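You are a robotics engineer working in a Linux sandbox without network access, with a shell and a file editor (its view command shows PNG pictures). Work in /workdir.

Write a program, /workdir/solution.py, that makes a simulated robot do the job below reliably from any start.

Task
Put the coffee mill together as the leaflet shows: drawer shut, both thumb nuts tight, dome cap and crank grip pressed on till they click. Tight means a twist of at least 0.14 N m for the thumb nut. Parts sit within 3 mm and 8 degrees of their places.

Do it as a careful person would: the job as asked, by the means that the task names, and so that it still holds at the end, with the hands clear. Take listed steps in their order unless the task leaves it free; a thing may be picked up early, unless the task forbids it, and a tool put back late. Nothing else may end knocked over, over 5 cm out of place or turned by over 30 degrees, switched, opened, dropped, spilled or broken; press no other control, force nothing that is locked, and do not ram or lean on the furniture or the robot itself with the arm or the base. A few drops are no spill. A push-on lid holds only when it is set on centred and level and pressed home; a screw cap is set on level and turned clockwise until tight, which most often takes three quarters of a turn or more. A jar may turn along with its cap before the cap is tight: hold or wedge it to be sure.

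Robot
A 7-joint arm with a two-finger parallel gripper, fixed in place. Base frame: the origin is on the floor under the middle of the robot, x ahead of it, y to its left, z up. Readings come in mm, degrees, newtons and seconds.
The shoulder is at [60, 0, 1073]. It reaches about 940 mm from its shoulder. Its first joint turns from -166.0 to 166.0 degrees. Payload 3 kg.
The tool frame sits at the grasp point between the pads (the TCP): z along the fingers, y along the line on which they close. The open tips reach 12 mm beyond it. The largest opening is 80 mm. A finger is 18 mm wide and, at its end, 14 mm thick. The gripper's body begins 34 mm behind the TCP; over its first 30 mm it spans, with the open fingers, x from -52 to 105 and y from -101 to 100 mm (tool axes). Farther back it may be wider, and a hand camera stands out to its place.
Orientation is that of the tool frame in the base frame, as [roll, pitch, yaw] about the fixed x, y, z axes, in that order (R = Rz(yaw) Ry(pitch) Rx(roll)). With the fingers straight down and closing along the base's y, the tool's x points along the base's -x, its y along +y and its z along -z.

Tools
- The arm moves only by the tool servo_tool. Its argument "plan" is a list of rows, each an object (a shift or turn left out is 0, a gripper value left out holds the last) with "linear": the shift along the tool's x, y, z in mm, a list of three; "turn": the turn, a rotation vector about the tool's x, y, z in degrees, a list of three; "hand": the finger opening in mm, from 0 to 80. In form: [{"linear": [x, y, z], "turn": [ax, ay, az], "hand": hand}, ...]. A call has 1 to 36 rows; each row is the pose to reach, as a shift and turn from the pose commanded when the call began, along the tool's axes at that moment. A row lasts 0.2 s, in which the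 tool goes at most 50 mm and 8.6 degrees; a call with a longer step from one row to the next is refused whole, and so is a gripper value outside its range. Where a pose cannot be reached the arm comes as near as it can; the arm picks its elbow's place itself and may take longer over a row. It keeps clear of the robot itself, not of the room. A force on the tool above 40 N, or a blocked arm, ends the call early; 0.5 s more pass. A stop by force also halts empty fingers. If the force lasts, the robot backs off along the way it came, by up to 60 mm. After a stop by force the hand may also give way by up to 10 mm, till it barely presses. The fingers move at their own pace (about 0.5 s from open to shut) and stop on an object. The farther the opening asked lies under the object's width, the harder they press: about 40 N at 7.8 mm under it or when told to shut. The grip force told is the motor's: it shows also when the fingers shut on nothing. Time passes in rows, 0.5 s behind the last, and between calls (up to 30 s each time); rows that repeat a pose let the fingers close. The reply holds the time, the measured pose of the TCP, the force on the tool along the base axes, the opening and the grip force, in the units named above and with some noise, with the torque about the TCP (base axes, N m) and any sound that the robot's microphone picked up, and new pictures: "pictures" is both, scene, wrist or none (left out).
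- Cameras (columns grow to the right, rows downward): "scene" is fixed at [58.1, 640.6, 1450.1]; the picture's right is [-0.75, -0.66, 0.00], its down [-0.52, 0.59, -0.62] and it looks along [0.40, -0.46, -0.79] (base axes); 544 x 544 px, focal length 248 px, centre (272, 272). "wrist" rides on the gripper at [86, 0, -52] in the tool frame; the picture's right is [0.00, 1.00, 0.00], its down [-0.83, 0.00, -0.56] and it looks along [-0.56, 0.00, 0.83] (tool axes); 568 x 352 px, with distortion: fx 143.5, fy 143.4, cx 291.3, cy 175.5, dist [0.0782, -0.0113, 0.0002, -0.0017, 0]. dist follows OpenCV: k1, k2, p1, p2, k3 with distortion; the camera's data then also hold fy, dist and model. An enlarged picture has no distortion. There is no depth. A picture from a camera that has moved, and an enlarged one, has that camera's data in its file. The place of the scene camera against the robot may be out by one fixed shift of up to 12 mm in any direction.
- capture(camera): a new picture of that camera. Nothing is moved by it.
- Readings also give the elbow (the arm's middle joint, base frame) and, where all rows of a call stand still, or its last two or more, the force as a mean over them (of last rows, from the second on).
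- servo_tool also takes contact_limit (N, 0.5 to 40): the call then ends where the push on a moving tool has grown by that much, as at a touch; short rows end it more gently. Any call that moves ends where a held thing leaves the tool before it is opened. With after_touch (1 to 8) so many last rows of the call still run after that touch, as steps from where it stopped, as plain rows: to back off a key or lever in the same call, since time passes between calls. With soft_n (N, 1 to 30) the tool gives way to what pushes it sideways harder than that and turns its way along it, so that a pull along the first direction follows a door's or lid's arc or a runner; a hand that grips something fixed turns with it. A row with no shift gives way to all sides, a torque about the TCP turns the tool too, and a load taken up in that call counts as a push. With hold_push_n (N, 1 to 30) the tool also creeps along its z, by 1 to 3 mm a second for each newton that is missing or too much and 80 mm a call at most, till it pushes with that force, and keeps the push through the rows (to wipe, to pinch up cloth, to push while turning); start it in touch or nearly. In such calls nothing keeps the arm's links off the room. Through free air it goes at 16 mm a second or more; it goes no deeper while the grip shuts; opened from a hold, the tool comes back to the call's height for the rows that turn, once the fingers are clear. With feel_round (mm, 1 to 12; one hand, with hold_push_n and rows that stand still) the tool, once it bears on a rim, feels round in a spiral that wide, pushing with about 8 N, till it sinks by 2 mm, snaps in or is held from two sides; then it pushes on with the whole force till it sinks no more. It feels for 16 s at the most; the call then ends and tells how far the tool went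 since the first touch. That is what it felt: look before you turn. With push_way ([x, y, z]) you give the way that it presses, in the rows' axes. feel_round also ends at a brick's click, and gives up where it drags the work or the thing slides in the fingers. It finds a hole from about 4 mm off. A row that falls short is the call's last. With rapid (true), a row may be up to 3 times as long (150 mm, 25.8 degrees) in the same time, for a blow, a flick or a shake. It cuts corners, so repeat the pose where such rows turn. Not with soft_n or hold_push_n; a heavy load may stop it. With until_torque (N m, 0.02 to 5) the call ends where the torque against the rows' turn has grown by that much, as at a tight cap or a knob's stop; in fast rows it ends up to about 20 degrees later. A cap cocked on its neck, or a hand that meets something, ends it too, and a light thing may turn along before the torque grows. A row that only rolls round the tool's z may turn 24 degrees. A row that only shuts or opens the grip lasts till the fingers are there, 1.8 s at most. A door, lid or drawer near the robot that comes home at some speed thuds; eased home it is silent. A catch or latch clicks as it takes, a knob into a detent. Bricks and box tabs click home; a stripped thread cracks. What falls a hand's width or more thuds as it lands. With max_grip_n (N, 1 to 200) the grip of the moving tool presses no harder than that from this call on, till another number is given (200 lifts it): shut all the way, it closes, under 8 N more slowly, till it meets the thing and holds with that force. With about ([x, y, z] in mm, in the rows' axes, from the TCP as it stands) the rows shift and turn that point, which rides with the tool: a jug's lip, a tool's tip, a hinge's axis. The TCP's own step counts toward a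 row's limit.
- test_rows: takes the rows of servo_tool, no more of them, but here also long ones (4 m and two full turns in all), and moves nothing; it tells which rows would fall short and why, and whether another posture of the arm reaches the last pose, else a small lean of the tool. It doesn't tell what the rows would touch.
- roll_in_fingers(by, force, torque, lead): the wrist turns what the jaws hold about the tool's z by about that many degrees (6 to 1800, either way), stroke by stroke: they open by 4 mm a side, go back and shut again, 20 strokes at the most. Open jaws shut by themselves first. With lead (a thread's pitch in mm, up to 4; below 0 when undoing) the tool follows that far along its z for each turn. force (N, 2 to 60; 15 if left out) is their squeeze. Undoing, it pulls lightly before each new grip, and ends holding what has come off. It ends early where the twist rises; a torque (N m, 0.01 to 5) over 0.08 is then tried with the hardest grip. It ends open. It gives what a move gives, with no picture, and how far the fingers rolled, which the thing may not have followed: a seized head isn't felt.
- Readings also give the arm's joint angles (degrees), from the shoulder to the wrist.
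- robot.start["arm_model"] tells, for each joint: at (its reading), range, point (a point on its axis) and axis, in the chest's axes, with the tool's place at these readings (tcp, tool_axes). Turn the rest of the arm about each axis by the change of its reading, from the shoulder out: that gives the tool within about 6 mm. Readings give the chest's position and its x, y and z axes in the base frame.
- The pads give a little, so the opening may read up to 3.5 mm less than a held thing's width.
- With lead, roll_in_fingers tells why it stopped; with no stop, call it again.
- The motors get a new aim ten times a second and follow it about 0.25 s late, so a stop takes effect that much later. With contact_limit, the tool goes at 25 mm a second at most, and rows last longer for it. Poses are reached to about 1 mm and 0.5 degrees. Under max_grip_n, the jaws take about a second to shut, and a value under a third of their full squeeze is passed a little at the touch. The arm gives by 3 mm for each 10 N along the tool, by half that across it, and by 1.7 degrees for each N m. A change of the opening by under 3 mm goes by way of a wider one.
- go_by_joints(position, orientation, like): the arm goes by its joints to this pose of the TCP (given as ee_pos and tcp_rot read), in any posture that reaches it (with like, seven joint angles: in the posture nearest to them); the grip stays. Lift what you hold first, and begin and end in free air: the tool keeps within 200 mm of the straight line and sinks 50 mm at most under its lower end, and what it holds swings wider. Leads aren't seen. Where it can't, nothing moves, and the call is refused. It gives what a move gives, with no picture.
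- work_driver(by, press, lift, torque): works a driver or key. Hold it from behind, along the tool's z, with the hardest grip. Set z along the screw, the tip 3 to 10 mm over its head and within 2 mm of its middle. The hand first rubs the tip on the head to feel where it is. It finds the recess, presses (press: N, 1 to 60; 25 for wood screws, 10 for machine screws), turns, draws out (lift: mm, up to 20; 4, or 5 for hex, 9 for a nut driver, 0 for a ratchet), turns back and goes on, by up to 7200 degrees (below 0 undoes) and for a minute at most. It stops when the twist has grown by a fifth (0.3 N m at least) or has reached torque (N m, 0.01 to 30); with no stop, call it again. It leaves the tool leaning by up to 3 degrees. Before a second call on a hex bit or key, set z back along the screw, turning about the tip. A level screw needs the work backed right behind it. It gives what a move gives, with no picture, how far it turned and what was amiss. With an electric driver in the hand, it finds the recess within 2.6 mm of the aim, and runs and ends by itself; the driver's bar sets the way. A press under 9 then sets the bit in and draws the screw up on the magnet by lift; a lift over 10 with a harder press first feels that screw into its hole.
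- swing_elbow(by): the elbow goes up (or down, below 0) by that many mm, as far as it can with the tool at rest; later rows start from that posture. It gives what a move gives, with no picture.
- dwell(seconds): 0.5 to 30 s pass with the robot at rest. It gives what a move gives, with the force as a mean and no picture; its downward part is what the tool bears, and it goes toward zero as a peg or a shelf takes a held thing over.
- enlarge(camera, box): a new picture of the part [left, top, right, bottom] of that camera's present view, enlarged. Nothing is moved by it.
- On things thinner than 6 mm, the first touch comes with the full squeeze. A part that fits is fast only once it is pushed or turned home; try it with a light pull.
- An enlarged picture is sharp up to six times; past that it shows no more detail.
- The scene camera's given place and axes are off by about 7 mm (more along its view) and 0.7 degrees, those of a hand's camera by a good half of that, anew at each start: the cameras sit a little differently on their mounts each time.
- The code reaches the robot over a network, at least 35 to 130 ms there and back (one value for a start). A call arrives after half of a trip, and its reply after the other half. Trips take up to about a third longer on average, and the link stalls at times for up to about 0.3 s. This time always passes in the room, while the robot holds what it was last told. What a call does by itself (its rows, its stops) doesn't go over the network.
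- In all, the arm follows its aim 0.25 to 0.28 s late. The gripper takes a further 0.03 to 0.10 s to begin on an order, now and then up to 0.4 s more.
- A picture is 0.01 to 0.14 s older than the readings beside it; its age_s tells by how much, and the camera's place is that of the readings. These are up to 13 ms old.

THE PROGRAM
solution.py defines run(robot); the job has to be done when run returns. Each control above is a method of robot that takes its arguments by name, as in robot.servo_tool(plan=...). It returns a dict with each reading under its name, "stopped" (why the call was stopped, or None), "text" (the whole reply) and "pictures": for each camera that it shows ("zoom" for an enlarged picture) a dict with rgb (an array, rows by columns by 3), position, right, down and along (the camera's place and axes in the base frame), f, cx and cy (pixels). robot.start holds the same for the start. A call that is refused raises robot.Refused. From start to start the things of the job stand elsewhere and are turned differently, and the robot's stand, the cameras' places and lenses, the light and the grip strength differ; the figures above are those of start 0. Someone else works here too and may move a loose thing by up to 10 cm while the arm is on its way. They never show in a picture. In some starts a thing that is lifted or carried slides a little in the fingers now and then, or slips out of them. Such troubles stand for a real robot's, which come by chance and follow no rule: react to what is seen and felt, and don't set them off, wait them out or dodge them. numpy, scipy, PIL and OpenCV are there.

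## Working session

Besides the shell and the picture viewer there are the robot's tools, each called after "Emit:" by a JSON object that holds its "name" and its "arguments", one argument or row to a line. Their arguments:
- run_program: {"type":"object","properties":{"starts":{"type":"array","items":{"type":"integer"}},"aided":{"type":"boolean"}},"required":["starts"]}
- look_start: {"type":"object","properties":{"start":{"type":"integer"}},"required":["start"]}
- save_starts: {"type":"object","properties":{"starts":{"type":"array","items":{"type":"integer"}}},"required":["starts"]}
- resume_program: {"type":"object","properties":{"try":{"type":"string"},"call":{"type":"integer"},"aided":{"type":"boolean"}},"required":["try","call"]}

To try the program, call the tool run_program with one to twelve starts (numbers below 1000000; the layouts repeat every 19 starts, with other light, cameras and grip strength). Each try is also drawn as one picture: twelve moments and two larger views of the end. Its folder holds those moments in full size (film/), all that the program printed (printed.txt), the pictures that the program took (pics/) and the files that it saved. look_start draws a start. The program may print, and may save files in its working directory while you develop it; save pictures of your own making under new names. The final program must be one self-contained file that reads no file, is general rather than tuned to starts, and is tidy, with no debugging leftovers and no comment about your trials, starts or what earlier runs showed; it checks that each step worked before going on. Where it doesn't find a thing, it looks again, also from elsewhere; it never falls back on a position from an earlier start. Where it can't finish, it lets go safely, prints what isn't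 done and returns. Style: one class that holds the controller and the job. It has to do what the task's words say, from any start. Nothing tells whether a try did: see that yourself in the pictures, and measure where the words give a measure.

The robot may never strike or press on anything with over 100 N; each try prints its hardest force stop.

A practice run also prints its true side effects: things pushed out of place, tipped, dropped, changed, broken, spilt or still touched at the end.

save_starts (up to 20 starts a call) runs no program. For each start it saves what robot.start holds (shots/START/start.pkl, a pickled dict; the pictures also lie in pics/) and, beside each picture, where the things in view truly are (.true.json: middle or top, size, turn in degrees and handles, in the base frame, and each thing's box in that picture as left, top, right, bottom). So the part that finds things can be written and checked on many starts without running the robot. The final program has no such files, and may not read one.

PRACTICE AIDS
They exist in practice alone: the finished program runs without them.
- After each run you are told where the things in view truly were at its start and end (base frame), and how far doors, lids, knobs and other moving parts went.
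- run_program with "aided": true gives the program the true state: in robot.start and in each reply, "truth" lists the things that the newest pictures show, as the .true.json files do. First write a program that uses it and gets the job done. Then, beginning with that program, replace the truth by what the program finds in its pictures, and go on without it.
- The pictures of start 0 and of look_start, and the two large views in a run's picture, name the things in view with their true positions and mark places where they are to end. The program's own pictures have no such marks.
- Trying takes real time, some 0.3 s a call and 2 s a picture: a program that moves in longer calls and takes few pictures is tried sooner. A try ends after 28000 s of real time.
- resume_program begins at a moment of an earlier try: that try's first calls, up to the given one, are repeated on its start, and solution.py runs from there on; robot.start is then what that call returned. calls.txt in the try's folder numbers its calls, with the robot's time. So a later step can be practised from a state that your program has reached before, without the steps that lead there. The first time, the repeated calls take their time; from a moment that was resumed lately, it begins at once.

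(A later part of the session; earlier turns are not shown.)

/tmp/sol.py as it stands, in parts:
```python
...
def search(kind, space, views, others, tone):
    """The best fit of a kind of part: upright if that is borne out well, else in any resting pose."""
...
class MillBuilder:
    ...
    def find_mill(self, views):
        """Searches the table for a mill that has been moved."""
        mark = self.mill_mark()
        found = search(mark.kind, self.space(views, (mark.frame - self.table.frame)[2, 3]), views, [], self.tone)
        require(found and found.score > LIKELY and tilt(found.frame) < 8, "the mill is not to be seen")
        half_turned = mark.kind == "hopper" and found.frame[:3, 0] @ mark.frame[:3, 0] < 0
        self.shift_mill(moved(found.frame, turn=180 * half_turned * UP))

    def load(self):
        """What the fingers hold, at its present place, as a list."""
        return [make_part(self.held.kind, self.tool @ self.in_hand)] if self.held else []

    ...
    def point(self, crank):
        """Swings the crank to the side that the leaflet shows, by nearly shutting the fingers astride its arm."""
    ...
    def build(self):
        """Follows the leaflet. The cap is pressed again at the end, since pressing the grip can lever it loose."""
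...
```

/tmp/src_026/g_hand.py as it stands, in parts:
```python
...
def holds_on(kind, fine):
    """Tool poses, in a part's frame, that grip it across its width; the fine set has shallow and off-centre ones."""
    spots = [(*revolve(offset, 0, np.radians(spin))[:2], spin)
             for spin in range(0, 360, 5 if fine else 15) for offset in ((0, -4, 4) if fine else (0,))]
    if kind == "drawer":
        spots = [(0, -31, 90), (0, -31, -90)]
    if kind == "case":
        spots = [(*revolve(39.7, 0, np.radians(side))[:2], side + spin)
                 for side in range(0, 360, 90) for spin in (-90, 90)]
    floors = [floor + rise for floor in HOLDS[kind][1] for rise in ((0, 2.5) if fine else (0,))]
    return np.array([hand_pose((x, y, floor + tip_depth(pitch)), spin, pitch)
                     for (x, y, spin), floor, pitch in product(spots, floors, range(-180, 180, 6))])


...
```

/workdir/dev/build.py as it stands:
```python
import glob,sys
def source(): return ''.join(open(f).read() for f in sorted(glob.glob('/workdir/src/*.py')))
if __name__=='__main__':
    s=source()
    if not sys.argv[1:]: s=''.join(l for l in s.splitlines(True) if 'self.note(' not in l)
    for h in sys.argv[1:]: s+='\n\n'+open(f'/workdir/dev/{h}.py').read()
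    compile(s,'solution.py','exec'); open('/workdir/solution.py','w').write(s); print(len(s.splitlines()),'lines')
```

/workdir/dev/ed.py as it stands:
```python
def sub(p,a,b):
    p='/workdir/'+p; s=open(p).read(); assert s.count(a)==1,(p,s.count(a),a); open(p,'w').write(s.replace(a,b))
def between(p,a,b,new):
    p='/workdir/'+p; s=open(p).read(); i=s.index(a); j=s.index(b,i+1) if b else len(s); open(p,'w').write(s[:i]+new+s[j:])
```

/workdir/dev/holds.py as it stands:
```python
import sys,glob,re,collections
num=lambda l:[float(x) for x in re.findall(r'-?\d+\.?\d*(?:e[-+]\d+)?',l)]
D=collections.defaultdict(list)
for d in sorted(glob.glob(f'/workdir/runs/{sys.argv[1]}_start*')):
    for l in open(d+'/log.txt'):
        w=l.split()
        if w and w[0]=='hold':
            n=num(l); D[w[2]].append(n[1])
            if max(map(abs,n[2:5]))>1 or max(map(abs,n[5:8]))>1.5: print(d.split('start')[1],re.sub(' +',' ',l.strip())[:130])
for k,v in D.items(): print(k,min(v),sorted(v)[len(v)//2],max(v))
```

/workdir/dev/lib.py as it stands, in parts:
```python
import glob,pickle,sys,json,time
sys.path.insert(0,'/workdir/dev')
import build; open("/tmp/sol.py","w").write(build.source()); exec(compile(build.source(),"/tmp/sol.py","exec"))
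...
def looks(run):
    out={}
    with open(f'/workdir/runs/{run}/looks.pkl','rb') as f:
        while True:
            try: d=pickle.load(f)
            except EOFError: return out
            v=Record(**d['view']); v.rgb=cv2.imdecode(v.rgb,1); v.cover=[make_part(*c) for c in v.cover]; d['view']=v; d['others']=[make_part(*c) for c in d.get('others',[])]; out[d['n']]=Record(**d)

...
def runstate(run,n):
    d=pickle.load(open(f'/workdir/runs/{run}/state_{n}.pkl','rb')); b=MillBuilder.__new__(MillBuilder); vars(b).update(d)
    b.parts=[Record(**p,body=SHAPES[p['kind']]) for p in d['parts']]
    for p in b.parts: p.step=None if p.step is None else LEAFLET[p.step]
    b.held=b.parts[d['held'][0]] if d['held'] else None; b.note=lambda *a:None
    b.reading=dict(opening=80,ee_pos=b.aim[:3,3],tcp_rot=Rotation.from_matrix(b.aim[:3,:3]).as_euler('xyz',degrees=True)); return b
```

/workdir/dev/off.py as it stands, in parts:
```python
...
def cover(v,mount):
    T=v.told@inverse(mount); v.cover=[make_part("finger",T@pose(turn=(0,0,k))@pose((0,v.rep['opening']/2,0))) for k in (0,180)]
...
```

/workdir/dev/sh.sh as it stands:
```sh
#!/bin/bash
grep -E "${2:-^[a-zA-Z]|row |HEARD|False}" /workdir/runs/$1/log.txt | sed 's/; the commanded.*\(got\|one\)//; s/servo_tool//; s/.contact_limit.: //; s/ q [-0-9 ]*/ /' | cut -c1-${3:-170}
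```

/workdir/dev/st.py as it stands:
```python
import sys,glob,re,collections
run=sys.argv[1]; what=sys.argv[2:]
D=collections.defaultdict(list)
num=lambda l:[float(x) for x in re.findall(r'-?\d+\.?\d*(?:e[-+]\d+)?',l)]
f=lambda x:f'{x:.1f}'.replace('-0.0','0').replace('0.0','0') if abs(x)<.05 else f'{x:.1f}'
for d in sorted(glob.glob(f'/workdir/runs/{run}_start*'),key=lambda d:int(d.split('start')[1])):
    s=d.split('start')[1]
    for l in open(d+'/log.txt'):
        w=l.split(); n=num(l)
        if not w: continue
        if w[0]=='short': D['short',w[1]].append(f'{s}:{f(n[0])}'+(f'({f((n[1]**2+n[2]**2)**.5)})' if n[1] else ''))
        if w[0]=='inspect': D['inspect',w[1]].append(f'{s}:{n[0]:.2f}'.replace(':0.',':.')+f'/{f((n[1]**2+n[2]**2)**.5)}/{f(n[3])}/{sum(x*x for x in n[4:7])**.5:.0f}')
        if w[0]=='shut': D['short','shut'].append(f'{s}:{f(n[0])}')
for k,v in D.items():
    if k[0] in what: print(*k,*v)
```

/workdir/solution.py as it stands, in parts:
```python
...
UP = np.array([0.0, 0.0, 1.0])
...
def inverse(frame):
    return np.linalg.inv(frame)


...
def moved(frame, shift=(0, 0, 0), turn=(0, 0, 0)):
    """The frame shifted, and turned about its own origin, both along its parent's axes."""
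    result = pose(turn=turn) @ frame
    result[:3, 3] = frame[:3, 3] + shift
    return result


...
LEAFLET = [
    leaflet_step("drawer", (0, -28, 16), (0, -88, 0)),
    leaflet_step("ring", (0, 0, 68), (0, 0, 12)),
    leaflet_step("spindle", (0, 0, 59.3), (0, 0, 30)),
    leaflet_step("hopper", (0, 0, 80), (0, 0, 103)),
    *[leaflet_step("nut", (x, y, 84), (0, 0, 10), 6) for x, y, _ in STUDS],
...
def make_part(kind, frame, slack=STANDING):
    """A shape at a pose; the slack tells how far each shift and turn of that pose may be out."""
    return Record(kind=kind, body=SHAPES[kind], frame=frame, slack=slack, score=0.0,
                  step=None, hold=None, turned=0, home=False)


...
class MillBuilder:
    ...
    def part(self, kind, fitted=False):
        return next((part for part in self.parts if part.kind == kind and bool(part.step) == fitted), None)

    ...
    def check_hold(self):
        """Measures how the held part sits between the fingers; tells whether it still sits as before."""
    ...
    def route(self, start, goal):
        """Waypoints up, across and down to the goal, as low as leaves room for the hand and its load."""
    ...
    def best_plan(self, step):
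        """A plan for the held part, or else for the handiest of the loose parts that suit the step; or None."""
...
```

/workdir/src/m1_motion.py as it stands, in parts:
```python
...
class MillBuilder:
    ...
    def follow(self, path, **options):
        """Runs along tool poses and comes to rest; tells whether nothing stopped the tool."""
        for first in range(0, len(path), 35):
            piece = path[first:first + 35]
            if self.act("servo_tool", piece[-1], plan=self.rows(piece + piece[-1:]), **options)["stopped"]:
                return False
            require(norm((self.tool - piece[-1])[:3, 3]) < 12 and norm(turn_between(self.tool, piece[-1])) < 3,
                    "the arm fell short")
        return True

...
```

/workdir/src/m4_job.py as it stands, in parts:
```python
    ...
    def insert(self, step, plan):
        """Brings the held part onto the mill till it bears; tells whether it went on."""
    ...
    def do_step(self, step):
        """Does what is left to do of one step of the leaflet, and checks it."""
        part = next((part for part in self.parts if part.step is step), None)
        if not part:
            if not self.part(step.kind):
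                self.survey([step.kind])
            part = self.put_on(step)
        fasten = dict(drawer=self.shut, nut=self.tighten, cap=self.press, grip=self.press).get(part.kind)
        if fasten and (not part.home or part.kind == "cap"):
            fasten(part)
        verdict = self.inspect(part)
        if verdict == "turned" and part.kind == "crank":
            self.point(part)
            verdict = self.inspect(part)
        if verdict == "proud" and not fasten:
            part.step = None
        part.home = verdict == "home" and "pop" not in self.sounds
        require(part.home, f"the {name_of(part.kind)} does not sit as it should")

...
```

```bash
cd /workdir && export OMP_NUM_THREADS=1 OPENBLAS_NUM_THREADS=1 && cat > /tmp/e.py <<'EOF'
import sys; sys.path.insert(0,'/workdir/dev')
from ed import *
sub('src/g_hand.py','((0, 2.5) if fine else (0,))]','((0, 2.5) if fine and kind != "cap" else (0,))]')
sub('src/m4_job.py','verdict == "home" and "pop" not in self.sounds','verdict == "home" and not (part.kind == "cap" and "pop" in self.sounds)')
EOF
python3 /tmp/e.py; cat > /tmp/t.py <<'EOF'
import sys; sys.path.insert(0,'/workdir/dev')
from lib import *
# replay check_hold on stored crank views
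L=looks('026_start8'); b=runstate('026_start8',1240)
for R,n in (('026_start8',1216),('026_start8',1220),('026_start1',857),('026_start1',233),('026_start2',336)):
    d=looks(R)[n]; v=d.view; b.held=make_part(d.kind,np.eye(4)); b.in_hand=d.before; b.reading_bias=np.zeros(3); b.reading.update(ee_pos=[0,0,0],tcp_rot=[0,0,0]); v.cover.append(None); b.look_at=lambda p:v; b.note=print
    t0=time.time(); print(b.check_hold(),round(time.time()-t0,1))
for R,n,k in (('026_start1',222,3),('026_start2',252,3),('026_start12',886,10)):
    b=runstate(R,n); st=LEAFLET[k]; p=b.best_plan(st); t0=time.time()
    if k==3: b.held=p.part; b.in_hand=inverse(p.pick)@p.part.frame; b.reading['opening']=58; w=b.route(moved(p.pick,25*UP),moved(p.place,143*UP))
    else: b.reading['opening']=41; w=b.route(b.aim,moved(p.pick,40*UP))
    print([x[:3,3].round() for x in w],round(time.time()-t0,1))
import os
f=sorted(glob.glob('runs/026_start3/views_*')); print(f); n=int(f[-1].split('_')[-1][:-4]) if f else None
EOF
python3 /tmp/t.py; ls runs/026_start{0,2,6}/views*; python3 -m pyflakes solution.py 2>&1 | head
```

```text
hyp 0.27628852971992907 0.6047832576112405 [ 5.62  4.84 -3.14] [ 4.76  0.87 11.  ]
False 2.3
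hyp 0.3383417107711016 0.5446661152862312 [ 2.98  5.98 -5.96] [ 1.85 10.02 12.86]
False 2.1
hyp 0.5187038306843063 0.5507235869480936 [ 0.32  0.04 -0.2 ] [-0.42  0.58  0.24]
True 2.2
hyp 0.8032059931072466 0.8093730961021595 [-0.1  -0.    0.06] [ 0.    0.12 -0.01]
True 4.4
hyp 0.4071373184201633 0.7247519696828495 [0.52 0.21 1.08] [-0.57  3.36 -0.12]
False 3.8
[array([ 639.,  194., 1012.]), array([ 543.,  130., 1012.]), array([ 449.,  279., 1012.]), array([ 521.,  352., 1012.]), array([ 521.,  352., 1012.])] 0.0
[array([ 670.,    9., 1011.]), array([ 560.,    8., 1011.]), array([ 544.,  125., 1011.]), array([ 657.,  198., 1011.]), array([ 657.,  198., 1011.])] 0.1
[array([464., 286., 971.]), array([464., 286., 971.]), array([413., 679., 971.]), array([413., 679., 971.]), array([413., 679., 811.])] 0.5
[]
python3.13: No module named pyflakesls: cannot access 'runs/026_start0/views*': No such file or directory
ls: cannot access 'runs/026_start2/views*': No such file or directory
ls: cannot access 'runs/026_start6/views*': No such file or directory
```

```bash
cd /workdir && python3 dev/build.py h_log h_a
```

```text
1809 lines
```

Emit:
{"name": "run_program", "arguments": {
  "starts": [4,5,9,10,11,13,14,15],
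  "aided": true
}}

```text
start 4: the program ran to its end; ended at 1388 s after 951 calls; force stops 0; side effects: none; picture: runs/027_start4/film.png
truly, at the start (base frame, mm): coffee mill case middle [648.0, 374.0, 787.0], turned -48.0 degrees; burr ring middle [395.0, 592.0, 750.0], turned 77.0 degrees; mill spindle middle [571.0, 482.0, 807.0], turned -36.0 degrees; bean hopper middle [794.0, 233.0, 769.0], turned -117.0 degrees; spindle sleeve middle [342.0, 349.0, 746.0], turned -106.0 degrees; setting wheel middle [538.0, 431.0, 758.0], turned -102.0 degrees; mill crank middle [557.0, 156.0, 750.0], turned 105.0 degrees; mill drawer middle [460.0, 302.0, 758.0], turned -61.0 degrees; thumb nut middle [595.0, 258.0, 749.0], turned 30.0 degrees; thumb nut middle [609.0, 93.0, 749.0], turned 12.0 degrees; dome cap middle [517.0, 537.0, 762.0], turned -141.0 degrees; crank grip middle [332.0, 543.0, 759.0], turned -160.0 degrees
truly, at the end (base frame, mm): coffee mill case middle [709.0, 213.0, 787.0], turned -21.0 degrees; burr ring middle [708.0, 213.0, 818.0], turned 25.0 degrees; mill spindle middle [709.0, 213.0, 861.0], turned -61.0 degrees; bean hopper middle [709.0, 213.0, 849.0], turned -21.0 degrees; setting wheel middle [710.0, 213.0, 895.0], turned -125.0 degrees; mill crank middle [745.0, 199.0, 907.0], turned -22.0 degrees; mill drawer middle [699.0, 187.0, 774.0], turned -22.0 degrees; thumb nut middle [649.0, 187.0, 833.0], turned 18.0 degrees; thumb nut middle [769.0, 239.0, 833.0], turned -3.0 degrees; dome cap middle [710.0, 213.0, 924.0], turned -162.0 degrees; crank grip middle [780.0, 184.0, 921.0], turned 148.0 degrees; leaflet middle [882.0, 362.0, 888.0], turned -43.0 degrees; light switch rocker middle [1015.0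, 308.0, 1193.0], turned to 7.0 degrees (shut -7.0, open 7.0)
truly, parts that move: light switch rocker turns from -7 (shut) to 7 (open) degrees: 7 at the start, 7 to 7 on the way, 7 at the end
The coffee mill is put together.

start 5: the program ran to its end; ended at 1462 s after 1045 calls; force stops 0; side effects: none; picture: runs/027_start5/film.png
truly, at the start (base frame, mm): coffee mill case middle [612.0, 333.0, 787.0], turned 39.0 degrees; burr ring middle [493.0, 260.0, 750.0], turned 168.0 degrees; mill spindle middle [471.0, 517.0, 807.0], turned -34.0 degrees; bean hopper middle [715.0, 175.0, 769.0], turned -131.0 degrees; spindle sleeve middle [553.0, 613.0, 746.0], turned 103.0 degrees; setting wheel middle [239.0, 464.0, 744.0], turned -105.0 degrees; mill crank middle [544.0, 160.0, 750.0], turned 152.0 degrees; mill drawer middle [316.0, 316.0, 758.0], turned -4.0 degrees; thumb nut middle [500.0, 410.0, 749.0], turned -163.0 degrees; thumb nut middle [402.0, 275.0, 749.0], turned 104.0 degrees; dome cap middle [222.0, 522.0, 748.0], turned -101.0 degrees; crank grip middle [195.0, 427.0, 759.0], turned 180.0 degrees
truly, at the end (base frame, mm): coffee mill case middle [612.0, 312.0, 787.0], turned -102.0 degrees; burr ring middle [611.0, 312.0, 818.0], turned 171.0 degrees; mill spindle middle [613.0, 312.0, 861.0], turned -63.0 degrees; bean hopper middle [612.0, 311.0, 849.0], turned -102.0 degrees; setting wheel middle [613.0, 311.0, 895.0], turned -160.0 degrees; mill crank middle [605.0, 274.0, 907.0], turned -101.0 degrees; mill drawer middle [585.0, 317.0, 774.0], turned -102.0 degrees; thumb nut middle [576.0, 366.0, 833.0], turned 162.0 degrees; thumb nut middle [648.0, 257.0, 833.0], turned 67.0 degrees; dome cap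 middle [613.0, 311.0, 924.0], turned -151.0 degrees; crank grip middle [598.0, 237.0, 921.0], turned 138.0 degrees; leaflet middle [769.0, 399.0, 888.0], turned -46.0 degrees; parts block middle [408.0, 524.0, 747.0], turned -34.0 degrees; light switch rocker middle [909.0, 343.0, 1193.0], turned to 7.0 degrees (shut -7.0, open 7.0)
truly, parts that move: light switch rocker turns from -7 (shut) to 7 (open) degrees: 7 at the start, 7 to 7 on the way, 7 at the end
Fitting the dome cap: the dome cap is not where it was.
The coffee mill is put together.

start 9: the program ran to its end; ended at 1566 s after 1137 calls; force stops 0; side effects: none; picture: runs/027_start9/film.png
truly, at the start (base frame, mm): coffee mill case middle [516.0, 429.0, 787.0], turned -61.0 degrees; burr ring middle [264.0, 534.0, 750.0], turned 137.0 degrees; mill spindle middle [482.0, 606.0, 807.0], turned -35.0 degrees; bean hopper middle [644.0, 290.0, 769.0], turned 81.0 degrees; spindle sleeve middle [186.0, 497.0, 746.0], turned 96.0 degrees; setting wheel middle [264.0, 666.0, 744.0], turned 135.0 degrees; mill crank middle [444.0, 290.0, 750.0], turned 49.0 degrees; mill drawer middle [306.0, 407.0, 758.0], turned -123.0 degrees; thumb nut middle [558.0, 209.0, 749.0], turned -50.0 degrees; thumb nut middle [411.0, 340.0, 749.0], turned 173.0 degrees; dome cap middle [321.0, 592.0, 748.0], turned 82.0 degrees; crank grip middle [347.0, 525.0, 759.0], turned -66.0 degrees
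truly, at the end (base frame, mm): coffee mill case middle [512.0, 423.0, 787.0], turned -77.0 degrees; burr ring middle [512.0, 422.0, 818.0], turned 122.0 degrees; mill spindle middle [512.0, 422.0, 861.0], turned -37.0 degrees; bean hopper middle [512.0, 422.0, 849.0], turned 103.0 degrees; setting wheel middle [512.0, 421.0, 895.0], turned 102.0 degrees; mill crank middle [520.0, 384.0, 907.0], turned -78.0 degrees; mill drawer middle [485.0, 416.0, 774.0], turned -77.0 degrees; thumb nut middle [567.0, 389.0, 833.0], turned -60.0 degrees; thumb nut middle [457.0, 457.0, 833.0], turned -8.0 degrees; dome cap middle [513.0, 421.0, 925.0], turned 51.0 degrees; crank grip middle [528.0, 347.0, 919.0], turned -97.0 degrees; parts block middle [420.0, 613.0, 747.0], turned -35.0 degrees; leaflet middle [758.0, 482.0, 888.0], turned -45.0 degrees
Fitting the thumb nut: the thumb nut left the fingers.
Fitting the thumb nut: the hand cannot get at the thumb nut.
The coffee mill is put together.

start 10: the program ran to its end; ended at 1417 s after 1075 calls; force stops 0; side effects: none; picture: runs/027_start10/film.png
truly, at the start (base frame, mm): coffee mill case middle [566.0, 304.0, 787.0], turned -45.0 degrees; burr ring middle [466.0, 361.0, 757.0], turned -149.0 degrees; mill spindle middle [474.0, 438.0, 807.0], turned -45.0 degrees; bean hopper middle [694.0, 184.0, 769.0], turned 29.0 degrees; spindle sleeve middle [370.0, 572.0, 746.0], turned 162.0 degrees; setting wheel middle [420.0, 157.0, 744.0], turned -54.0 degrees; mill crank middle [549.0, 108.0, 750.0], turned 14.0 degrees; mill drawer middle [245.0, 532.0, 758.0], turned -20.0 degrees; thumb nut middle [328.0, 397.0, 749.0], turned -177.0 degrees; thumb nut middle [598.0, 35.0,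 749.0], turned -76.0 degrees; dome cap middle [210.0, 323.0, 748.0], turned -86.0 degrees; crank grip middle [288.0, 333.0, 759.0], turned 14.0 degrees; parts block middle [414.0, 456.0, 747.0], turned -45.0 degrees; spoon pot middle [99.0, 516.0, 782.0], turned -45.0 degrees; cup peg middle [138.0, 612.0, 787.0], turned -45.0 degrees; cup peg middle [180.0, 654.0, 787.0], turned -45.0 degrees
truly, at the end (base frame, mm): coffee mill case middle [563.0, 284.0, 787.0], turned -70.0 degrees; burr ring middle [564.0, 285.0, 818.0], turned -159.0 degrees; mill spindle middle [565.0, 284.0, 862.0], turned -69.0 degrees; bean hopper middle [564.0, 284.0, 849.0], turned -70.0 degrees; setting wheel middle [565.0, 284.0, 895.0], turned -48.0 degrees; mill crank middle [578.0, 248.0, 907.0], turned -70.0 degrees; mill drawer middle [538.0, 275.0, 774.0], turned -70.0 degrees; thumb nut middle [622.0, 256.0, 833.0], turned 105.0 degrees; thumb nut middle [504.0, 311.0, 833.0], turned -77.0 degrees; dome cap middle [566.0, 283.0, 924.0], turned -141.0 degrees; crank grip middle [592.0, 212.0, 920.0], turned -32.0 degrees; leaflet middle [746.0, 359.0, 888.0], turned -46.0 degrees; parts block middle [414.0, 456.0, 747.0], turned -45.0 degrees; light switch rocker middle [909.0, 273.0, 1193.0], turned to 7.0 degrees (shut -7.0, open 7.0)
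truly, parts that move: light switch rocker turns from -7 (shut) to 7 (open) degrees: 7 at the start, 7 to 7 on the way, 7 at the end
Fitting the thumb nut: the thumb nut is not where it was.
Fitting the thumb nut: the thumb nut left the fingers.
The coffee mill is put together.

start 11: the program ran to its end; ended at 106 s after 92 calls; force stops 0; side effects: none; picture: runs/027_start11/film.png
truly, at the start (base frame, mm): coffee mill case middle [437.0, 341.0, 787.0], turned -77.0 degrees; burr ring middle [466.0, 568.0, 750.0], turned 100.0 degrees; mill spindle middle [403.0, 509.0, 807.0], turned -45.0 degrees; bean hopper middle [623.0, 276.0, 769.0], turned -42.0 degrees; spindle sleeve middle [271.0, 414.0, 746.0], turned -128.0 degrees; setting wheel middle [379.0, 673.0, 744.0], turned -86.0 degrees; mill crank middle [557.0, 125.0, 750.0], turned 18.0 degrees; mill drawer middle [150.0, 567.0, 758.0], turned -17.0 degrees; thumb nut middle [525.0, 27.0, 749.0], turned -56.0 degrees; thumb nut middle [637.0, 76.0, 749.0], turned -5.0 degrees; dome cap middle [334.0, 535.0, 762.0], turned -60.0 degrees; crank grip middle [262.0, 353.0, 759.0], turned -89.0 degrees; leaflet middle [714.0, 391.0, 888.0], turned -43.0 degrees
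truly, at the end (base frame, mm): coffee mill case middle [437.0, 341.0, 787.0], turned -77.0 degrees; burr ring middle [466.0, 568.0, 750.0], turned 100.0 degrees; mill spindle middle [403.0, 509.0, 807.0], turned -45.0 degrees; bean hopper middle [623.0, 276.0, 769.0], turned -42.0 degrees; spindle sleeve middle [271.0, 414.0, 746.0], turned -128.0 degrees; setting wheel middle [379.0, 673.0, 744.0], turned -86.0 degrees; mill crank middle [557.0, 125.0, 750.0], turned 18.0 degrees; mill drawer middle [129.0, 492.0, 758.0], turned -30.0 degrees; dome cap middle [334.0, 535.0, 762.0], turned -60.0 degrees; crank grip middle [262.0, 353.0, 759.0], turned -89.0 degrees; spoon pot middle [28.0, 587.0, 782.0], turned -45.0 degrees; cup peg middle [67.0, 682.0, 787.0], turned -45.0 degrees; post knob middle [-17.0, 646.0, 751.0], turned -45.0 degrees; parts block middle [343.0, 527.0, 747.0], turned -45.0 degrees; cup peg middle [110.0, 725.0, 787.0], turned -45.0 degrees; cup peg middle [25.0, 725.0, 787.0], turned -45.0 degrees
truly, parts that move: light switch rocker turns from -7 (shut) to 7 (open) degrees: 7 at the start, 7 to 7 on the way, 7 at the end
Fitting the drawer: the arm fell short.
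Fitting the drawer: the arm fell short.
Fitting the drawer: the arm fell short.
Fitting the drawer: the arm fell short.
Fitting the drawer: the arm fell short.
Fitting the drawer: the arm fell short.
Fitting the drawer: the arm fell short.
Stopped: 7 attempts failed. Not done: drawer, burr ring, spindle, hopper, thumb nut, sleeve, setting wheel, crank, dome cap, crank grip.

start 13: the program ran to its end; ended at 1370 s after 978 calls; force stops 0; side effects: none; picture: runs/027_start13/film.png
truly, at the start (base frame, mm): coffee mill case middle [479.0, 488.0, 787.0], turned 141.0 degrees; burr ring middle [263.0, 737.0, 750.0], turned -64.0 degrees; mill spindle middle [399.0, 584.0, 807.0], turned -50.0 degrees; bean hopper middle [676.0, 289.0, 769.0], turned 168.0 degrees; spindle sleeve middle [422.0, 699.0, 746.0], turned -41.0 degrees; setting wheel middle [347.0, 779.0, 744.0], turned 166.0 degrees; mill crank middle [515.0, 244.0, 750.0], turned -66.0 degrees; mill drawer middle [279.0, 430.0, 758.0], turned 153.0 degrees; thumb nut middle [488.0, 334.0, 749.0], turned 86.0 degrees; thumb nut middle [451.0, 365.0, 749.0], turned -129.0 degrees; dome cap middle [155.0, 617.0, 748.0], turned -4.0 degrees; crank grip middle [177.0, 546.0, 759.0], turned -103.0 degrees; leaflet middle [712.0, 472.0, 888.0], turned -45.0 degrees
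truly, at the end (base frame, mm): coffee mill case middle [319.0, 405.0, 787.0], turned 138.0 degrees; burr ring middle [319.0, 405.0, 818.0], turned -45.0 degrees; mill spindle middle [318.0, 405.0, 861.0], turned -61.0 degrees; bean hopper middle [318.0, 405.0, 849.0], turned 138.0 degrees; setting wheel middle [318.0, 406.0, 895.0], turned 155.0 degrees; mill crank middle [289.0, 431.0, 906.0], turned 139.0 degrees; mill drawer middle [337.0, 426.0, 774.0], turned 138.0 degrees; thumb nut middle [254.0, 401.0, 833.0], turned 75.0 degrees; thumb nut middle [384.0, 409.0, 833.0], turned -150.0 degrees; dome cap middle [318.0, 407.0, 925.0], turned -44.0 degrees; crank grip middle [260.0, 456.0, 919.0], turned -114.0 degrees; parts block middle [340.0, 607.0, 747.0], turned -50.0 degrees; leaflet middle [712.0, 472.0, 888.0], turned -45.0 degrees
truly, parts that move: light switch rocker turns from -7 (shut) to 7 (open) degrees: 7 at the start, 7 to 7 on the way, 7 at the end
Fitting the burr ring: the burr ring is not where it was.
The coffee mill is put together.

start 14: the program ran to its end; ended at 1344 s after 954 calls; force stops 0; side effects: none; picture: runs/027_start14/film.png
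truly, at the start (base frame, mm): coffee mill case middle [588.0, 247.0, 787.0], turned 177.0 degrees; burr ring middle [420.0, 525.0, 759.0], turned -170.0 degrees; mill spindle middle [580.0, 474.0, 807.0], turned -45.0 degrees; bean hopper middle [800.0, 147.0, 769.0], turned 127.0 degrees; spindle sleeve middle [330.0, 584.0, 746.0], turned 126.0 degrees; setting wheel middle [654.0, 566.0, 744.0], turned -138.0 degrees; mill crank middle [783.0, 313.0, 750.0], turned 173.0 degrees; mill drawer middle [455.0, 359.0, 758.0], turned -160.0 degrees; thumb nut middle [431.0, 273.0, 749.0], turned 139.0 degrees; thumb nut middle [720.0, 56.0, 749.0], turned -132.0 degrees; crank grip middle [619.0, 414.0, 759.0], turned -77.0 degrees
truly, at the end (base frame, mm): coffee mill case middle [543.0, 244.0, 787.0], turned 126.0 degrees; burr ring middle [544.0, 244.0, 818.0], turned 137.0 degrees; mill spindle middle [544.0, 245.0, 861.0], turned -72.0 degrees; bean hopper middle [543.0, 245.0, 849.0], turned 126.0 degrees; setting wheel middle [543.0, 246.0, 895.0], turned -146.0 degrees; mill crank middle [521.0, 276.0, 906.0], turned 127.0 degrees; mill drawer middle [565.0, 260.0, 774.0], turned 126.0 degrees; thumb nut middle [608.0, 233.0, 833.0], turned -124.0 degrees; thumb nut middle [479.0, 254.0, 833.0], turned -134.0 degrees; dome cap middle [543.0, 246.0, 925.0], turned 75.0 degrees; crank grip middle [497.0, 307.0, 919.0], turned -71.0 degrees; leaflet middle [892.0, 363.0, 888.0], turned -45.0 degrees; parts block middle [520.0, 492.0, 747.0], turned -45.0 degrees; light switch rocker middle [1015.0, 308.0, 1193.0], turned to 7.0 degrees (shut -7.0, open 7.0)
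truly, parts that move: light switch rocker turns from -7 (shut) to 7 (open) degrees: 7 at the start, 7 to 7 on the way, 7 at the end
Fitting the sleeve: the arm fell short.
The coffee mill is put together.

start 15: the program ran to its end; ended at 1383 s after 1057 calls; force stops 0; side effects: none; picture: runs/027_start15/film.png
truly, at the start (base frame, mm): coffee mill case middle [529.0, 263.0, 787.0], turned 56.0 degrees; burr ring middle [578.0, 386.0, 750.0], turned -159.0 degrees; mill spindle middle [473.0, 487.0, 807.0], turned -58.0 degrees; bean hopper middle [687.0, 59.0, 769.0], turned -36.0 degrees; spindle sleeve middle [500.0, 533.0, 746.0], turned -24.0 degrees; setting wheel middle [332.0, 435.0, 744.0], turned 28.0 degrees; mill crank middle [381.0, 214.0, 750.0], turned -92.0 degrees; mill drawer middle [312.0, 319.0, 758.0], turned -39.0 degrees; thumb nut middle [568.0, 98.0, 749.0], turned -122.0 degrees; thumb nut middle [572.0, 4.0, 749.0], turned -138.0 degrees; dome cap middle [354.0, 536.0, 762.0], turned -45.0 degrees; crank grip middle [212.0, 370.0, 759.0], turned -46.0 degrees; leaflet middle [776.0, 336.0, 888.0], turned -46.0 degrees
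truly, at the end (base frame, mm): coffee mill case middle [567.0, 241.0, 787.0], turned -81.0 degrees; burr ring middle [567.0, 241.0, 818.0], turned -176.0 degrees; mill spindle middle [568.0, 240.0, 861.0], turned -99.0 degrees; bean hopper middle [567.0, 240.0, 849.0], turned -81.0 degrees; setting wheel middle [568.0, 239.0, 895.0], turned -9.0 degrees; mill crank middle [574.0, 201.0, 907.0], turned -81.0 degrees; mill drawer middle [540.0, 236.0, 774.0], turned -81.0 degrees; thumb nut middle [514.0, 279.0, 833.0], turned 29.0 degrees; thumb nut middle [620.0, 203.0, 833.0], turned -150.0 degrees; dome cap middle [568.0, 238.0, 924.0], turned -82.0 degrees; crank grip middle [580.0, 163.0, 920.0], turned -98.0 degrees; leaflet middle [776.0, 336.0, 888.0], turned -46.0 degrees; parts block middle [418.0, 518.0, 747.0], turned -58.0 degrees
truly, parts that move: light switch rocker turns from -7 (shut) to 7 (open) degrees: 7 at the start, 7 to 7 on the way, 7 at the end
Fitting the burr ring: the burr ring is not where it was.
The coffee mill is put together.
```

```bash
cd /workdir; grep -h TROUBLE runs/027_start{9,10,14}/log.txt | cut -c1-170; sed -n '/STOCK/,$p' runs/027_start11/log.txt | sed 's/servo_tool//; s/F \[.*\] M [-0-9.]*//' | cut -c1-170 | head -32; grep -B8 -A6 TROUBLE runs/027_start14/log.txt | sed 's/servo_tool//; s/F \[.*\] M [-0-9.]*//' | cut -c1-150
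```

```text
TROUBLE 421 nut RuntimeError('the thumb nut left the fingers') lose_hold < act < follow < move < travel < insert < put_on
TROUBLE 555 nut RuntimeError('the hand cannot get at the thumb nut') plan_aside < set_aside < put_on
TROUBLE 222 nut RuntimeError('the thumb nut is not where it was') require < sight < grip < pick_up < put_on
TROUBLE 305 nut RuntimeError('the thumb nut left the fingers') lose_hold < act < follow < move < pick_up < put_on
TROUBLE 675 sleeve RuntimeError('the arm fell short') require < follow < move < travel < grip < pick_up < put_on
STOCK 64 cas 0.55 hop 0.69 blo 0.70 dra 0.57 cra 0.55 spi 0.55 gri 0.58 whe 0.63 rin 0.60 nut 0.65 nut 0.61 sle 0.61 cap 0.48 
STATE 64 drawer
  65  3  67.30 [432.3, 321.4, 990.3]  o 70.70 q 33 -7 8 143 1 34 -1  
  66  11  70.10 [138.0, 536.6, 990.0]  o 70.70 q 47 -2 32 146 -19 6 25  
  67  6  71.90 [140.6, 537.0, 817.5]  o 70.70 q 55 28 19 127 -117 8 111  
   track 68 drawer 1 True 0.67 [0.18 0.07 0.29] [-0.    0.    0.02]
  69  2  73.00 [141.1, 537.4, 817.6]  o 70.70 q 55 28 19 127 -116 7 110  
  70  15 {'contact_limit': 4} 76.60 [141.3, 537.2, 777.9]  o 70.70 q 37 40 37 126 -123 19 107  
   track 71 drawer 1 True 0.66 [1.09 1.73 0.31] [-0.    0.   -0.47]
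  72  2  77.80 [141.8, 536.5, 777.8]  o 70.70 q 36 40 37 126 -123 19 107  
  73  3  79.20 [141.7, 536.5, 777.7]  o 56.40 q 36 40 37 126 -123 19 107  
  74  7  81.20 [140.6, 537.5, 802.6]  o 56.40 q 36 35 38 128 -118 17 104  
hyp 0.38 0.73 [-0.86  0.08  0.81] [ 0.01  1.65 -0.02]
   hold 75 drawer 0.73 [-0.45 -0.08  0.55] [-0.08  1.65 -0.18] true-est [ 0.57  0.45 -0.06] tilt 0 1.56
  76  3  83.00 [139.7, 534.8, 848.4]  o 56.40 q 35 27 38 131 -107 13 97  
  77  10  85.60 [274.9, 317.3, 849.7]  o 56.40 q -39 57 87 162 -114 69 118  
TROUBLE 77 drawer RuntimeError('the arm fell short') require < follow < move < travel < insert < put_on
  78  9 {'contact_limit': 15} 86.40 [275.1, 317.7, 850.5]  o 56.40 q -40 57 87 162 -114 69 118  
  79  9 {'contact_limit': 15} 87.20 [275.0, 317.7, 850.4]  o 56.40 q -40 57 87 162 -114 69 118  
  80  9 {'contact_limit': 15} 88.00 [275.0, 317.7, 850.4]  o 56.40 q -40 57 87 162 -114 69 118  
  81  9 {'contact_limit': 15} 88.70 [275.0, 317.7, 850.4]  o 56.40 q -40 57 87 162 -114 69 118  
  82  9 {'contact_limit': 15} 89.50 [275.0, 317.7, 850.4]  o 56.40 q -40 57 87 162 -114 69 118  
  83  9 {'contact_limit': 15} 90.30 [275.0, 317.7, 850.4]  o 56.40 q -40 57 87 162 -114 69 118  
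  84  9  92.80 [110.8, 462.6, 849.1]  o 56.40 q -4 61 80 150 -119 60 100  
  85  3  94.00 [111.8, 462.9, 796.2]  o 56.40 q 1 64 71 147 -128 61 104  
  86  19 {'contact_limit': 4} 97.70 [112.3, 463.7, 778.1]  o 56.40 q 3 66 68 146 -131 61 105 row 15: TOUCH; the commanded pose now lies on the row's line, as far along as
  87  3  99.10 [112.3, 463.7, 778.1]  o 64.50 q 3 66 68 146 -131 61 105  
  88  7  101.10 [112.4, 463.9, 826.7]  o 64.50 q -2 62 76 149 -123 60 102  
   track 89 drawer 1 True 0.67 [0.88 0.6  0.23] [-0.   0.   0.2]
  90  3  102.40 [112.3, 463.9, 826.7]  o 72.50 q -2 62 76 149 -123 60 102  
  91  17 {'contact_limit': 15} 106.40 [113.1, 464.2, 887.6]  o 72.50 q -9 60 87 151 -113 61 96  
END [('case', [437.0, 341.0, 787.0], -77.0, 0), ('ring', [466.0, 568.0, 750.0], 100.0, 0), ('spindle', [403.0, 509.0, 807.0], -45.0, 0), ('hopper', [623.0, 276.0, 769.0],
  670  3  958.60 [607.0, 232.2, 957.9]  o 79.80 q 134 -65 -92 111 -67 80 -160  
  671  2  959.60 [602.5, 247.3, 957.4]  o 79.80 q 136 -66 -92 110 -68 80 -158  
   track 672 hopper 1 True 0.79 [ 5.11 -6.86 -0.  ] [-0.   -0.   -6.03]
   track 673 nut 1 True 0.75 [ 0.69 -0.59 -0.31] [-0.02 -0.01 -0.  ]
inspect nut 0.75 [-0.88 -0.22  1.19] [-0.02 -0.01 -0.  ]
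STATE 673 sleeve
  674  3  962.00 [602.5, 247.2, 957.4]  o 31.60 q 136 -66 -92 110 -68 80 -158  
  675  12  964.40 [417.0, 474.5, 957.7]  o 31.60 q 164 -67 -92 109 -65 80 -77  
TROUBLE 675 sleeve RuntimeError('the arm fell short') require < follow < move < travel < grip < pick_up < put_on
  676  3  965.90 [417.1, 474.4, 957.7]  o 39.40 q 164 -67 -92 109 -65 80 -77  
  677  9 {'contact_limit': 15} 968.30 [417.3, 474.0, 987.6]  o 39.40 q 164 -65 -89 108 -62 82 -78  
  678  3  969.60 [416.2, 474.6, 1059.2]  o 39.40 q 164 -62 -83 104 -58 88 -79  
  679  18  973.80 [443.3, 382.3, 1058.7]  o 39.40 q 141 -41 -83 118 -43 73 30  
  680 go_by_joints 0  977.40 [443.1, 383.1, 1060.0]  o 39.40 q 50 0 -6 121 0 59 0  
  681  3  978.80 [442.8, 383.2, 1059.9]  o 79.80 q 50 0 -6 121 0 60 0  
```

```bash
cd /workdir && for s in 9 10; do echo == $s; grep -B9 "TROUBLE.*left the" runs/027_start$s/log.txt | sed 's/servo_tool//; s/ q [-0-9 ]*/ /' | cut -c1-190; grep STOCK runs/027_start$s/log.txt | cut -c1-170; done; python3 dev/st.py 027 short | cut -c1-200; python3 dev/holds.py 027
```

```text
== 9
  414  2  625.90 [411.6, 340.3, 799.8] F [0.3, 0.2, 0.1] M -0.01 o 34.80 
  415  15 {'contact_limit': 4} 629.60 [410.4, 339.9, 760.2] F [-0.6, -0.2, 0.5] M 0.01 o 34.80 
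   track 416 nut 1 True 0.70 [ 0.02 -0.2  -0.02] [ 0.   -0.    0.02]
  417  2  630.90 [410.9, 339.7, 760.2] F [-0.2, -0.1, 0.0] M -0.03 o 34.80 
  418  3  632.40 [410.8, 339.7, 760.1] F [-0.5, 0.3, -0.3] M 0.01 o 19.90 
  419  7  634.40 [410.2, 340.4, 785.7] F [-1.1, 0.3, -0.1] M 0.02 o 19.90 
hyp 0.68 0.72 [-1.09  0.06  0.71] [-0.05 -1.09 -0.  ]
   hold 420 nut 0.68 [ 0.06 -0.17  0.03] [-0. -0.  0.] true-est [-0.06 -0.42  0.01] tilt 0 0.22
  421  6  636.90 [410.6, 339.9, 921.9] F [0.0, 0.0, 1.2] M 0.00 o 0.00 HEARD thud
TROUBLE 421 nut RuntimeError('the thumb nut left the fingers') lose_hold < act < follow < move < travel < insert < put_on
STOCK 63 cas 0.51 hop 0.67 blo 0.73 dra 0.55 cra 0.54 spi 0.52 gri 0.57 whe 0.57 rin 0.58 nut 0.63 nut 0.63 sle 0.35 cap 0.46 
STOCK 489 cas 0.58 blo 0.74 cra 0.53 gri 0.56 whe 0.61 cap 0.44 sle 0.36/t89 MISSING nut
STOCK 555 cas 0.58 blo 0.76 cra 0.54 gri 0.59 whe 0.63 cap 0.45 nut 0.38/t89 sle 0.32/t89 
STOCK 623 cas 0.58 blo 0.75 cra 0.51 gri 0.57 whe 0.62 cap 0.45 nut 0.52/t91 sle 0.43 
== 10
  297  8  413.70 [329.1, 398.1, 987.9] F [0.0, -0.2, 0.3] M 0.00 o 34.20 
  298  6  415.50 [330.4, 399.6, 800.5] F [0.6, -0.2, -0.3] M 0.05 o 34.20 
   track 299 nut 1 True 0.72 [ 0.   -0.01 -0.01] [-0. -0. -0.]
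  300  2  416.60 [328.5, 397.3, 800.6] F [0.4, 0.6, 0.4] M -0.01 o 34.20 
  301  15 {'contact_limit': 4} 420.20 [327.6, 396.9, 761.1] F [1.3, -0.9, -0.8] M -0.01 o 34.20 
   track 302 nut 1 True 0.67 [ 0.15  0.13 -0.03] [-0. -0. -0.]
  303  2  421.40 [328.8, 396.9, 761.0] F [-0.7, -0.1, 0.2] M 0.01 o 34.20 
  304  3  422.80 [328.8, 396.9, 760.8] F [1.3, 0.2, 0.1] M 0.00 o 19.80 
  305  7  424.80 [328.8, 397.0, 784.8] F [-0.3, -0.4, -0.6] M 0.01 o 0.00 
TROUBLE 305 nut RuntimeError('the thumb nut left the fingers') lose_hold < act < follow < move < pick_up < put_on
STOCK 65 cas 0.52 hop 0.75 blo 0.77 dra 0.60 cra 0.60 spi 0.53 gri 0.52 whe 0.67 rin 0.62/t25 nut 0.67 nut 0.65 sle 0.65 cap 0.50 
STOCK 295 cas 0.60 blo 0.73 cra 0.59 gri 0.48 whe 0.67 nut 0.66 sle 0.65 cap 0.51 nut 0.65 
STOCK 376 cas 0.60 blo 0.73 cra 0.61 gri 0.48 whe 0.67 sle 0.66 cap 0.48 nut 0.66 nut 0.65 
short drawer 4:-1.6 5:-1.5 9:-1.8 10:-2.4 13:-1.9 14:-2.1 15:-1.9
short shut 4:0.1 5:1.8 9:0.1 10:2.9 13:-2.1 14:0.2 15:1.0
short ring 4:0.1 5:0.1 9:0.3 10:0.1 13:0.7 14:0.1 15:0.4
short spindle 4:0.4 5:-0.2 9:-0.1 10:0.2 13:0.7 14:-0.4 15:0.1
short hopper 4:0.3 5:0.7 9:0.2 10:0.1 13:0.7 14:0.3 15:0.9
short nut 4:6.3 4:5.9 5:9.5 5:9.5 5:8.7(1.3) 5:9.5(1.3) 5:9.0(1.3) 5:7.9(1.3) 5:9.2(1.3) 5:5.3(1.3) 5:5.7 9:5.8 9:9.5 9:6.7 10:9.7 10:9.7 10:10.4(1.3) 10:6.6(1.3) 10:9.5 10:9.0 10:9.2(1.3) 10:5.6(1.3)
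short sleeve 4:0 5:0.6 9:-0.1 10:0.2 13:0.3 14:0 15:0.5
short wheel 4:0.2 5:0 9:-0.1 10:0.2 13:-0.2 14:0.1 15:0.4
short crank 4:0.3 5:0.2 9:0 10:-0.5 13:-1.1 14:1.0 15:1.0
short cap 4:1.0 5:0.8 9:6.6 9:2.0 10:1.8 13:9.0 13:1.6 14:2.0 15:2.3
short grip 4:0.6(1.0) 5:-0.1(2.8) 9:0(1.0) 10:0.4(1.1) 13:0.5(0.5) 14:0.5(1.4) 15:12.1(2.1) 15:1.8(2.4)
10 hold 621 nut 0.74 [-1.77 0.01 0.59] [-0.09 -0.96 -0. ] true-est [ 0.26 -2.47 0.83] tilt 0 0.96
10 hold 910 crank 0.57 [-1.9 -0.05 1.44] [ 0.11 -0.09 0.48] true-est [-0.96 -1.46 0.96] tilt 0 0.22
10 hold 936 cap 0.64 [ 1.09 0.02 -1.01] [-0.08 3.23 0. ] true-est [ 0.46 -0.62 -0.94] tilt 0 3.34
10 hold 991 grip 0.72 [-1.62 -0.2 0.06] [ 0.16 -1.07 0. ] true-est [-0.77 0.08 -0.45] tilt 3 2.77
11 hold 75 drawer 0.73 [-0.45 -0.08 0.55] [-0.08 1.65 -0.18] true-est [ 0.57 0.45 -0.06] tilt 0 1.56
13 hold 305 nut 0.70 [-2.26 0.07 0.88] [-0.07 -1.38 -0. ] true-est [-1.59 1.18 0.67] tilt 0 1.11
13 hold 563 nut 0.79 [-1.26 0.07 1.31] [-0.06 -0.98 0.01] true-est [1.95 0.73 0.54] tilt 0 1.08
13 hold 820 crank 0.61 [-2.56 -0.01 0.93] [ 0.36 -0.12 0.84] true-est [-1.27 1.94 0.84] tilt 0 0.42
13 hold 847 cap 0.52 [ 2.24 -0.16 -1.92] [ 0.02 6.86 -0. ] true-est [-0.86 1.76 -1.54] tilt 0 6.76
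14 hold 218 nut 0.74 [-2.63 0.03 1.14] [-0.02 -0.79 -0. ] true-est [ 1.23 -1.21 1.41] tilt 0 0.79
14 hold 451 nut 0.71 [-2.94 0.11 1.44] [ 0.06 0.23 -0.02] true-est [-3.23 1.42 0.42] tilt 0 0.12
14 hold 809 crank 0.56 [ 1.01 0.2 -1.29] [-2.28 1.41 -8.18] true-est [-0.72 -0.9 0.08] tilt 1 1.96
14 hold 841 cap 0.59 [ 1.37 -0.05 0.04] [-0. 3.01 0. ] true-est [ 0.35 0.45 -0.28] tilt 0 3.01
15 hold 488 nut 0.68 [-2.4 0.06 0.91] [ 0. -1.04 0. ] true-est [ 1.4 -1.94 1.1 ] tilt 0 0.94
15 hold 901 cap 0.59 [ 0.79 0.05 -1.67] [-0.04 -3.56 -0. ] true-est [ 0.11 0.29 -1.78] tilt 0 3.46
4 hold 731 sleeve 0.75 [-1.1 0.01 0.19] [ 0.12 -0.56 0.01] true-est [ 0.52 -0.34 0.03] tilt 0 0.66
4 hold 810 cap 0.64 [ 1.3 0.04 -2.24] [-0. 3.18 -0. ] true-est [ 0.3 0.35 -0.62] tilt 0 3.18
5 hold 92 drawer 0.55 [-1.29 0.16 -0.36] [ 0.04 -0.06 -0.29] true-est [ 0.84 0.47 -0.62] tilt 0 0.47
5 hold 217 nut 0.71 [-2.06 -0.17 0.62] [-0.01 -0.81 -0. ] true-est [-0.99 0.16 -0.33] tilt 0 0.91
5 hold 928 cap 0.58 [-0.27 -0.33 -0.95] [-0.11 -2.9 -0. ] true-est [ 0.93 0.39 -1.34] tilt 2 4.52
5 hold 964 grip 0.56 [-1.43 -0.18 0.13] [-0.08 -0.49 -0. ] true-est [ 0.42 -1.4 -0.3 ] tilt 0 0.50
9 hold 634 nut 0.63 [ 0.25 -0.24 0.41] [ 0.14 -1.62 -0.15] true-est [1.43 0.56 2.51] tilt 90 88.78
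9 hold 988 cap 0.58 [ 3.78 0.01 -2.29] [ 0.02 9.67 -0. ] true-est [ 1.57 1.99 -2.56] tilt 0 9.77
9 hold 996 cap 0.56 [-2.52 -0.29 1.06] [ 0.07 -5.59 -0.01] true-est [ 1. -0.45 -1.44] tilt 10 5.62
drawer 0.45 0.6 0.73
ring 0.64 0.76 0.82
spindle 0.41 0.53 0.61
hopper 0.65 0.74 0.83
nut 0.48 0.68 0.81
sleeve 0.52 0.65 0.75
wheel 0.64 0.75 0.82
crank 0.45 0.57 0.62
cap 0.44 0.57 0.64
grip 0.55 0.62 0.72
```

```bash
cd /workdir && export OMP_NUM_THREADS=1 OPENBLAS_NUM_THREADS=1 && cat > dev/q.py <<'EOF'
import sys,glob,re,numpy as np
for d in sorted(sum([glob.glob(f'/workdir/runs/{r}_start*') for r in sys.argv[1:]],[])):
    Q=np.array([[int(x) for x in m.group(1).split()[:7]] for l in open(d+'/log.txt') if (m:=re.search(r' q ([-0-9 ]+)',l))])
    print(d[14:],*[f'{a}..{b}' for a,b in zip(Q.min(0),Q.max(0))])
EOF
python3 dev/q.py 026 027; python3 - <<'EOF'
import pickle,glob
s=pickle.load(open('/workdir/shots/0/start.pkl','rb')); print(s['arm_model']['range'],s['arm_model']['point'])
EOF
grep -E "^stroke|^STATE" -B1 runs/027_start14/log.txt | grep -oE " q [-0-9 ]+|STATE.*" | awk 'NR%4==0 || /STATE/' | tr '\n' ';' | cut -c1-1200
```

```text
026_start0 -58..50 -27..58 1..102 73..150 -112..9 11..73 -166..97
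026_start1 -78..65 -20..64 -16..109 68..160 -125..32 4..111 -178..112
026_start12 -78..53 -36..64 -1..142 69..155 -74..60 11..115 -188..96
026_start2 -83..64 -28..58 -40..93 83..154 -147..50 -15..100 -179..101
026_start3 -12..81 -44..65 -44..38 64..156 -94..34 10..83 -174..95
026_start6 -5..88 -40..63 -44..47 70..158 -73..32 10..71 -182..93
026_start7 28..101 -8..34 -3..57 95..148 -44..16 28..73 -191..110
026_start8 -38..52 -28..62 -5..78 70..161 -60..62 2..109 -199..113
027_start10 -45..73 -30..57 -27..78 78..161 -162..56 -6..94 -180..109
027_start11 -40..55 -23..66 -6..87 106..162 -131..11 6..69 -172..118
027_start13 1..66 -17..73 -9..56 54..152 -75..19 8..106 -176..111
027_start14 11..164 -74..70 -106..32 59..148 -79..49 0..88 -197..119
027_start15 0..75 -26..58 -42..40 70..164 -39..34 -4..111 -182..106
027_start4 -36..61 -29..62 -8..66 64..147 -54..13 6..112 -182..90
027_start5 -5..92 -15..66 -54..48 65..163 -84..64 1..113 -169..94
027_start9 -29..145 -21..62 -72..66 60..153 -162..59 -32..105 -202..94
[[-164.0, 164.0], [-99.0, 99.0], [-164.0, 164.0], [6.0, 174.0], [-164.0, 164.0], [-33.0, 179.0], [-209.0, 119.0]] [[60.0, 0.0, 0.0], [60.0, 0.0, 0.0], [-80.2, -23.6, 282.2], [-7.7, -10.3, 319.3], [352.1, 53.7, 175.4], [352.1, 53.7, 175.4], [438.7, 68.9, 68.4]]
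STATE 66 drawer;STATE 122 ring;STATE 151 spindle;STATE 178 hopper;STATE 207 nut; q 82 21 -48 138 31 31 52  ; q 79 20 -45 139 29 30 53  ; q 77 20 -44 139 28 29 54  ; q 77 20 -43 139 28 29 55  ; q 74 19 -40 139 25 28 57  ; q 72 18 -38 139 24 28 57  ;STATE 440 nut; q 140 -67 -106 112 -73 68 -67  ; q 140 -68 -106 112 -73 68 -67  ; q 139 -67 -106 112 -73 68 -67  ; q 139 -68 -105 112 -74 69 -66  ; q 139 -68 -106 112 -74 68 -67  ; q 139 -68 -106 112 -73 68 -68  ;STATE 673 sleeve;STATE 744 sleeve;STATE 771 wheel;STATE 798 crank;STATE 826 cap;STATE 867 grip;STATE 903 crank;STATE 907 cap;STATE 947 drawer;
```

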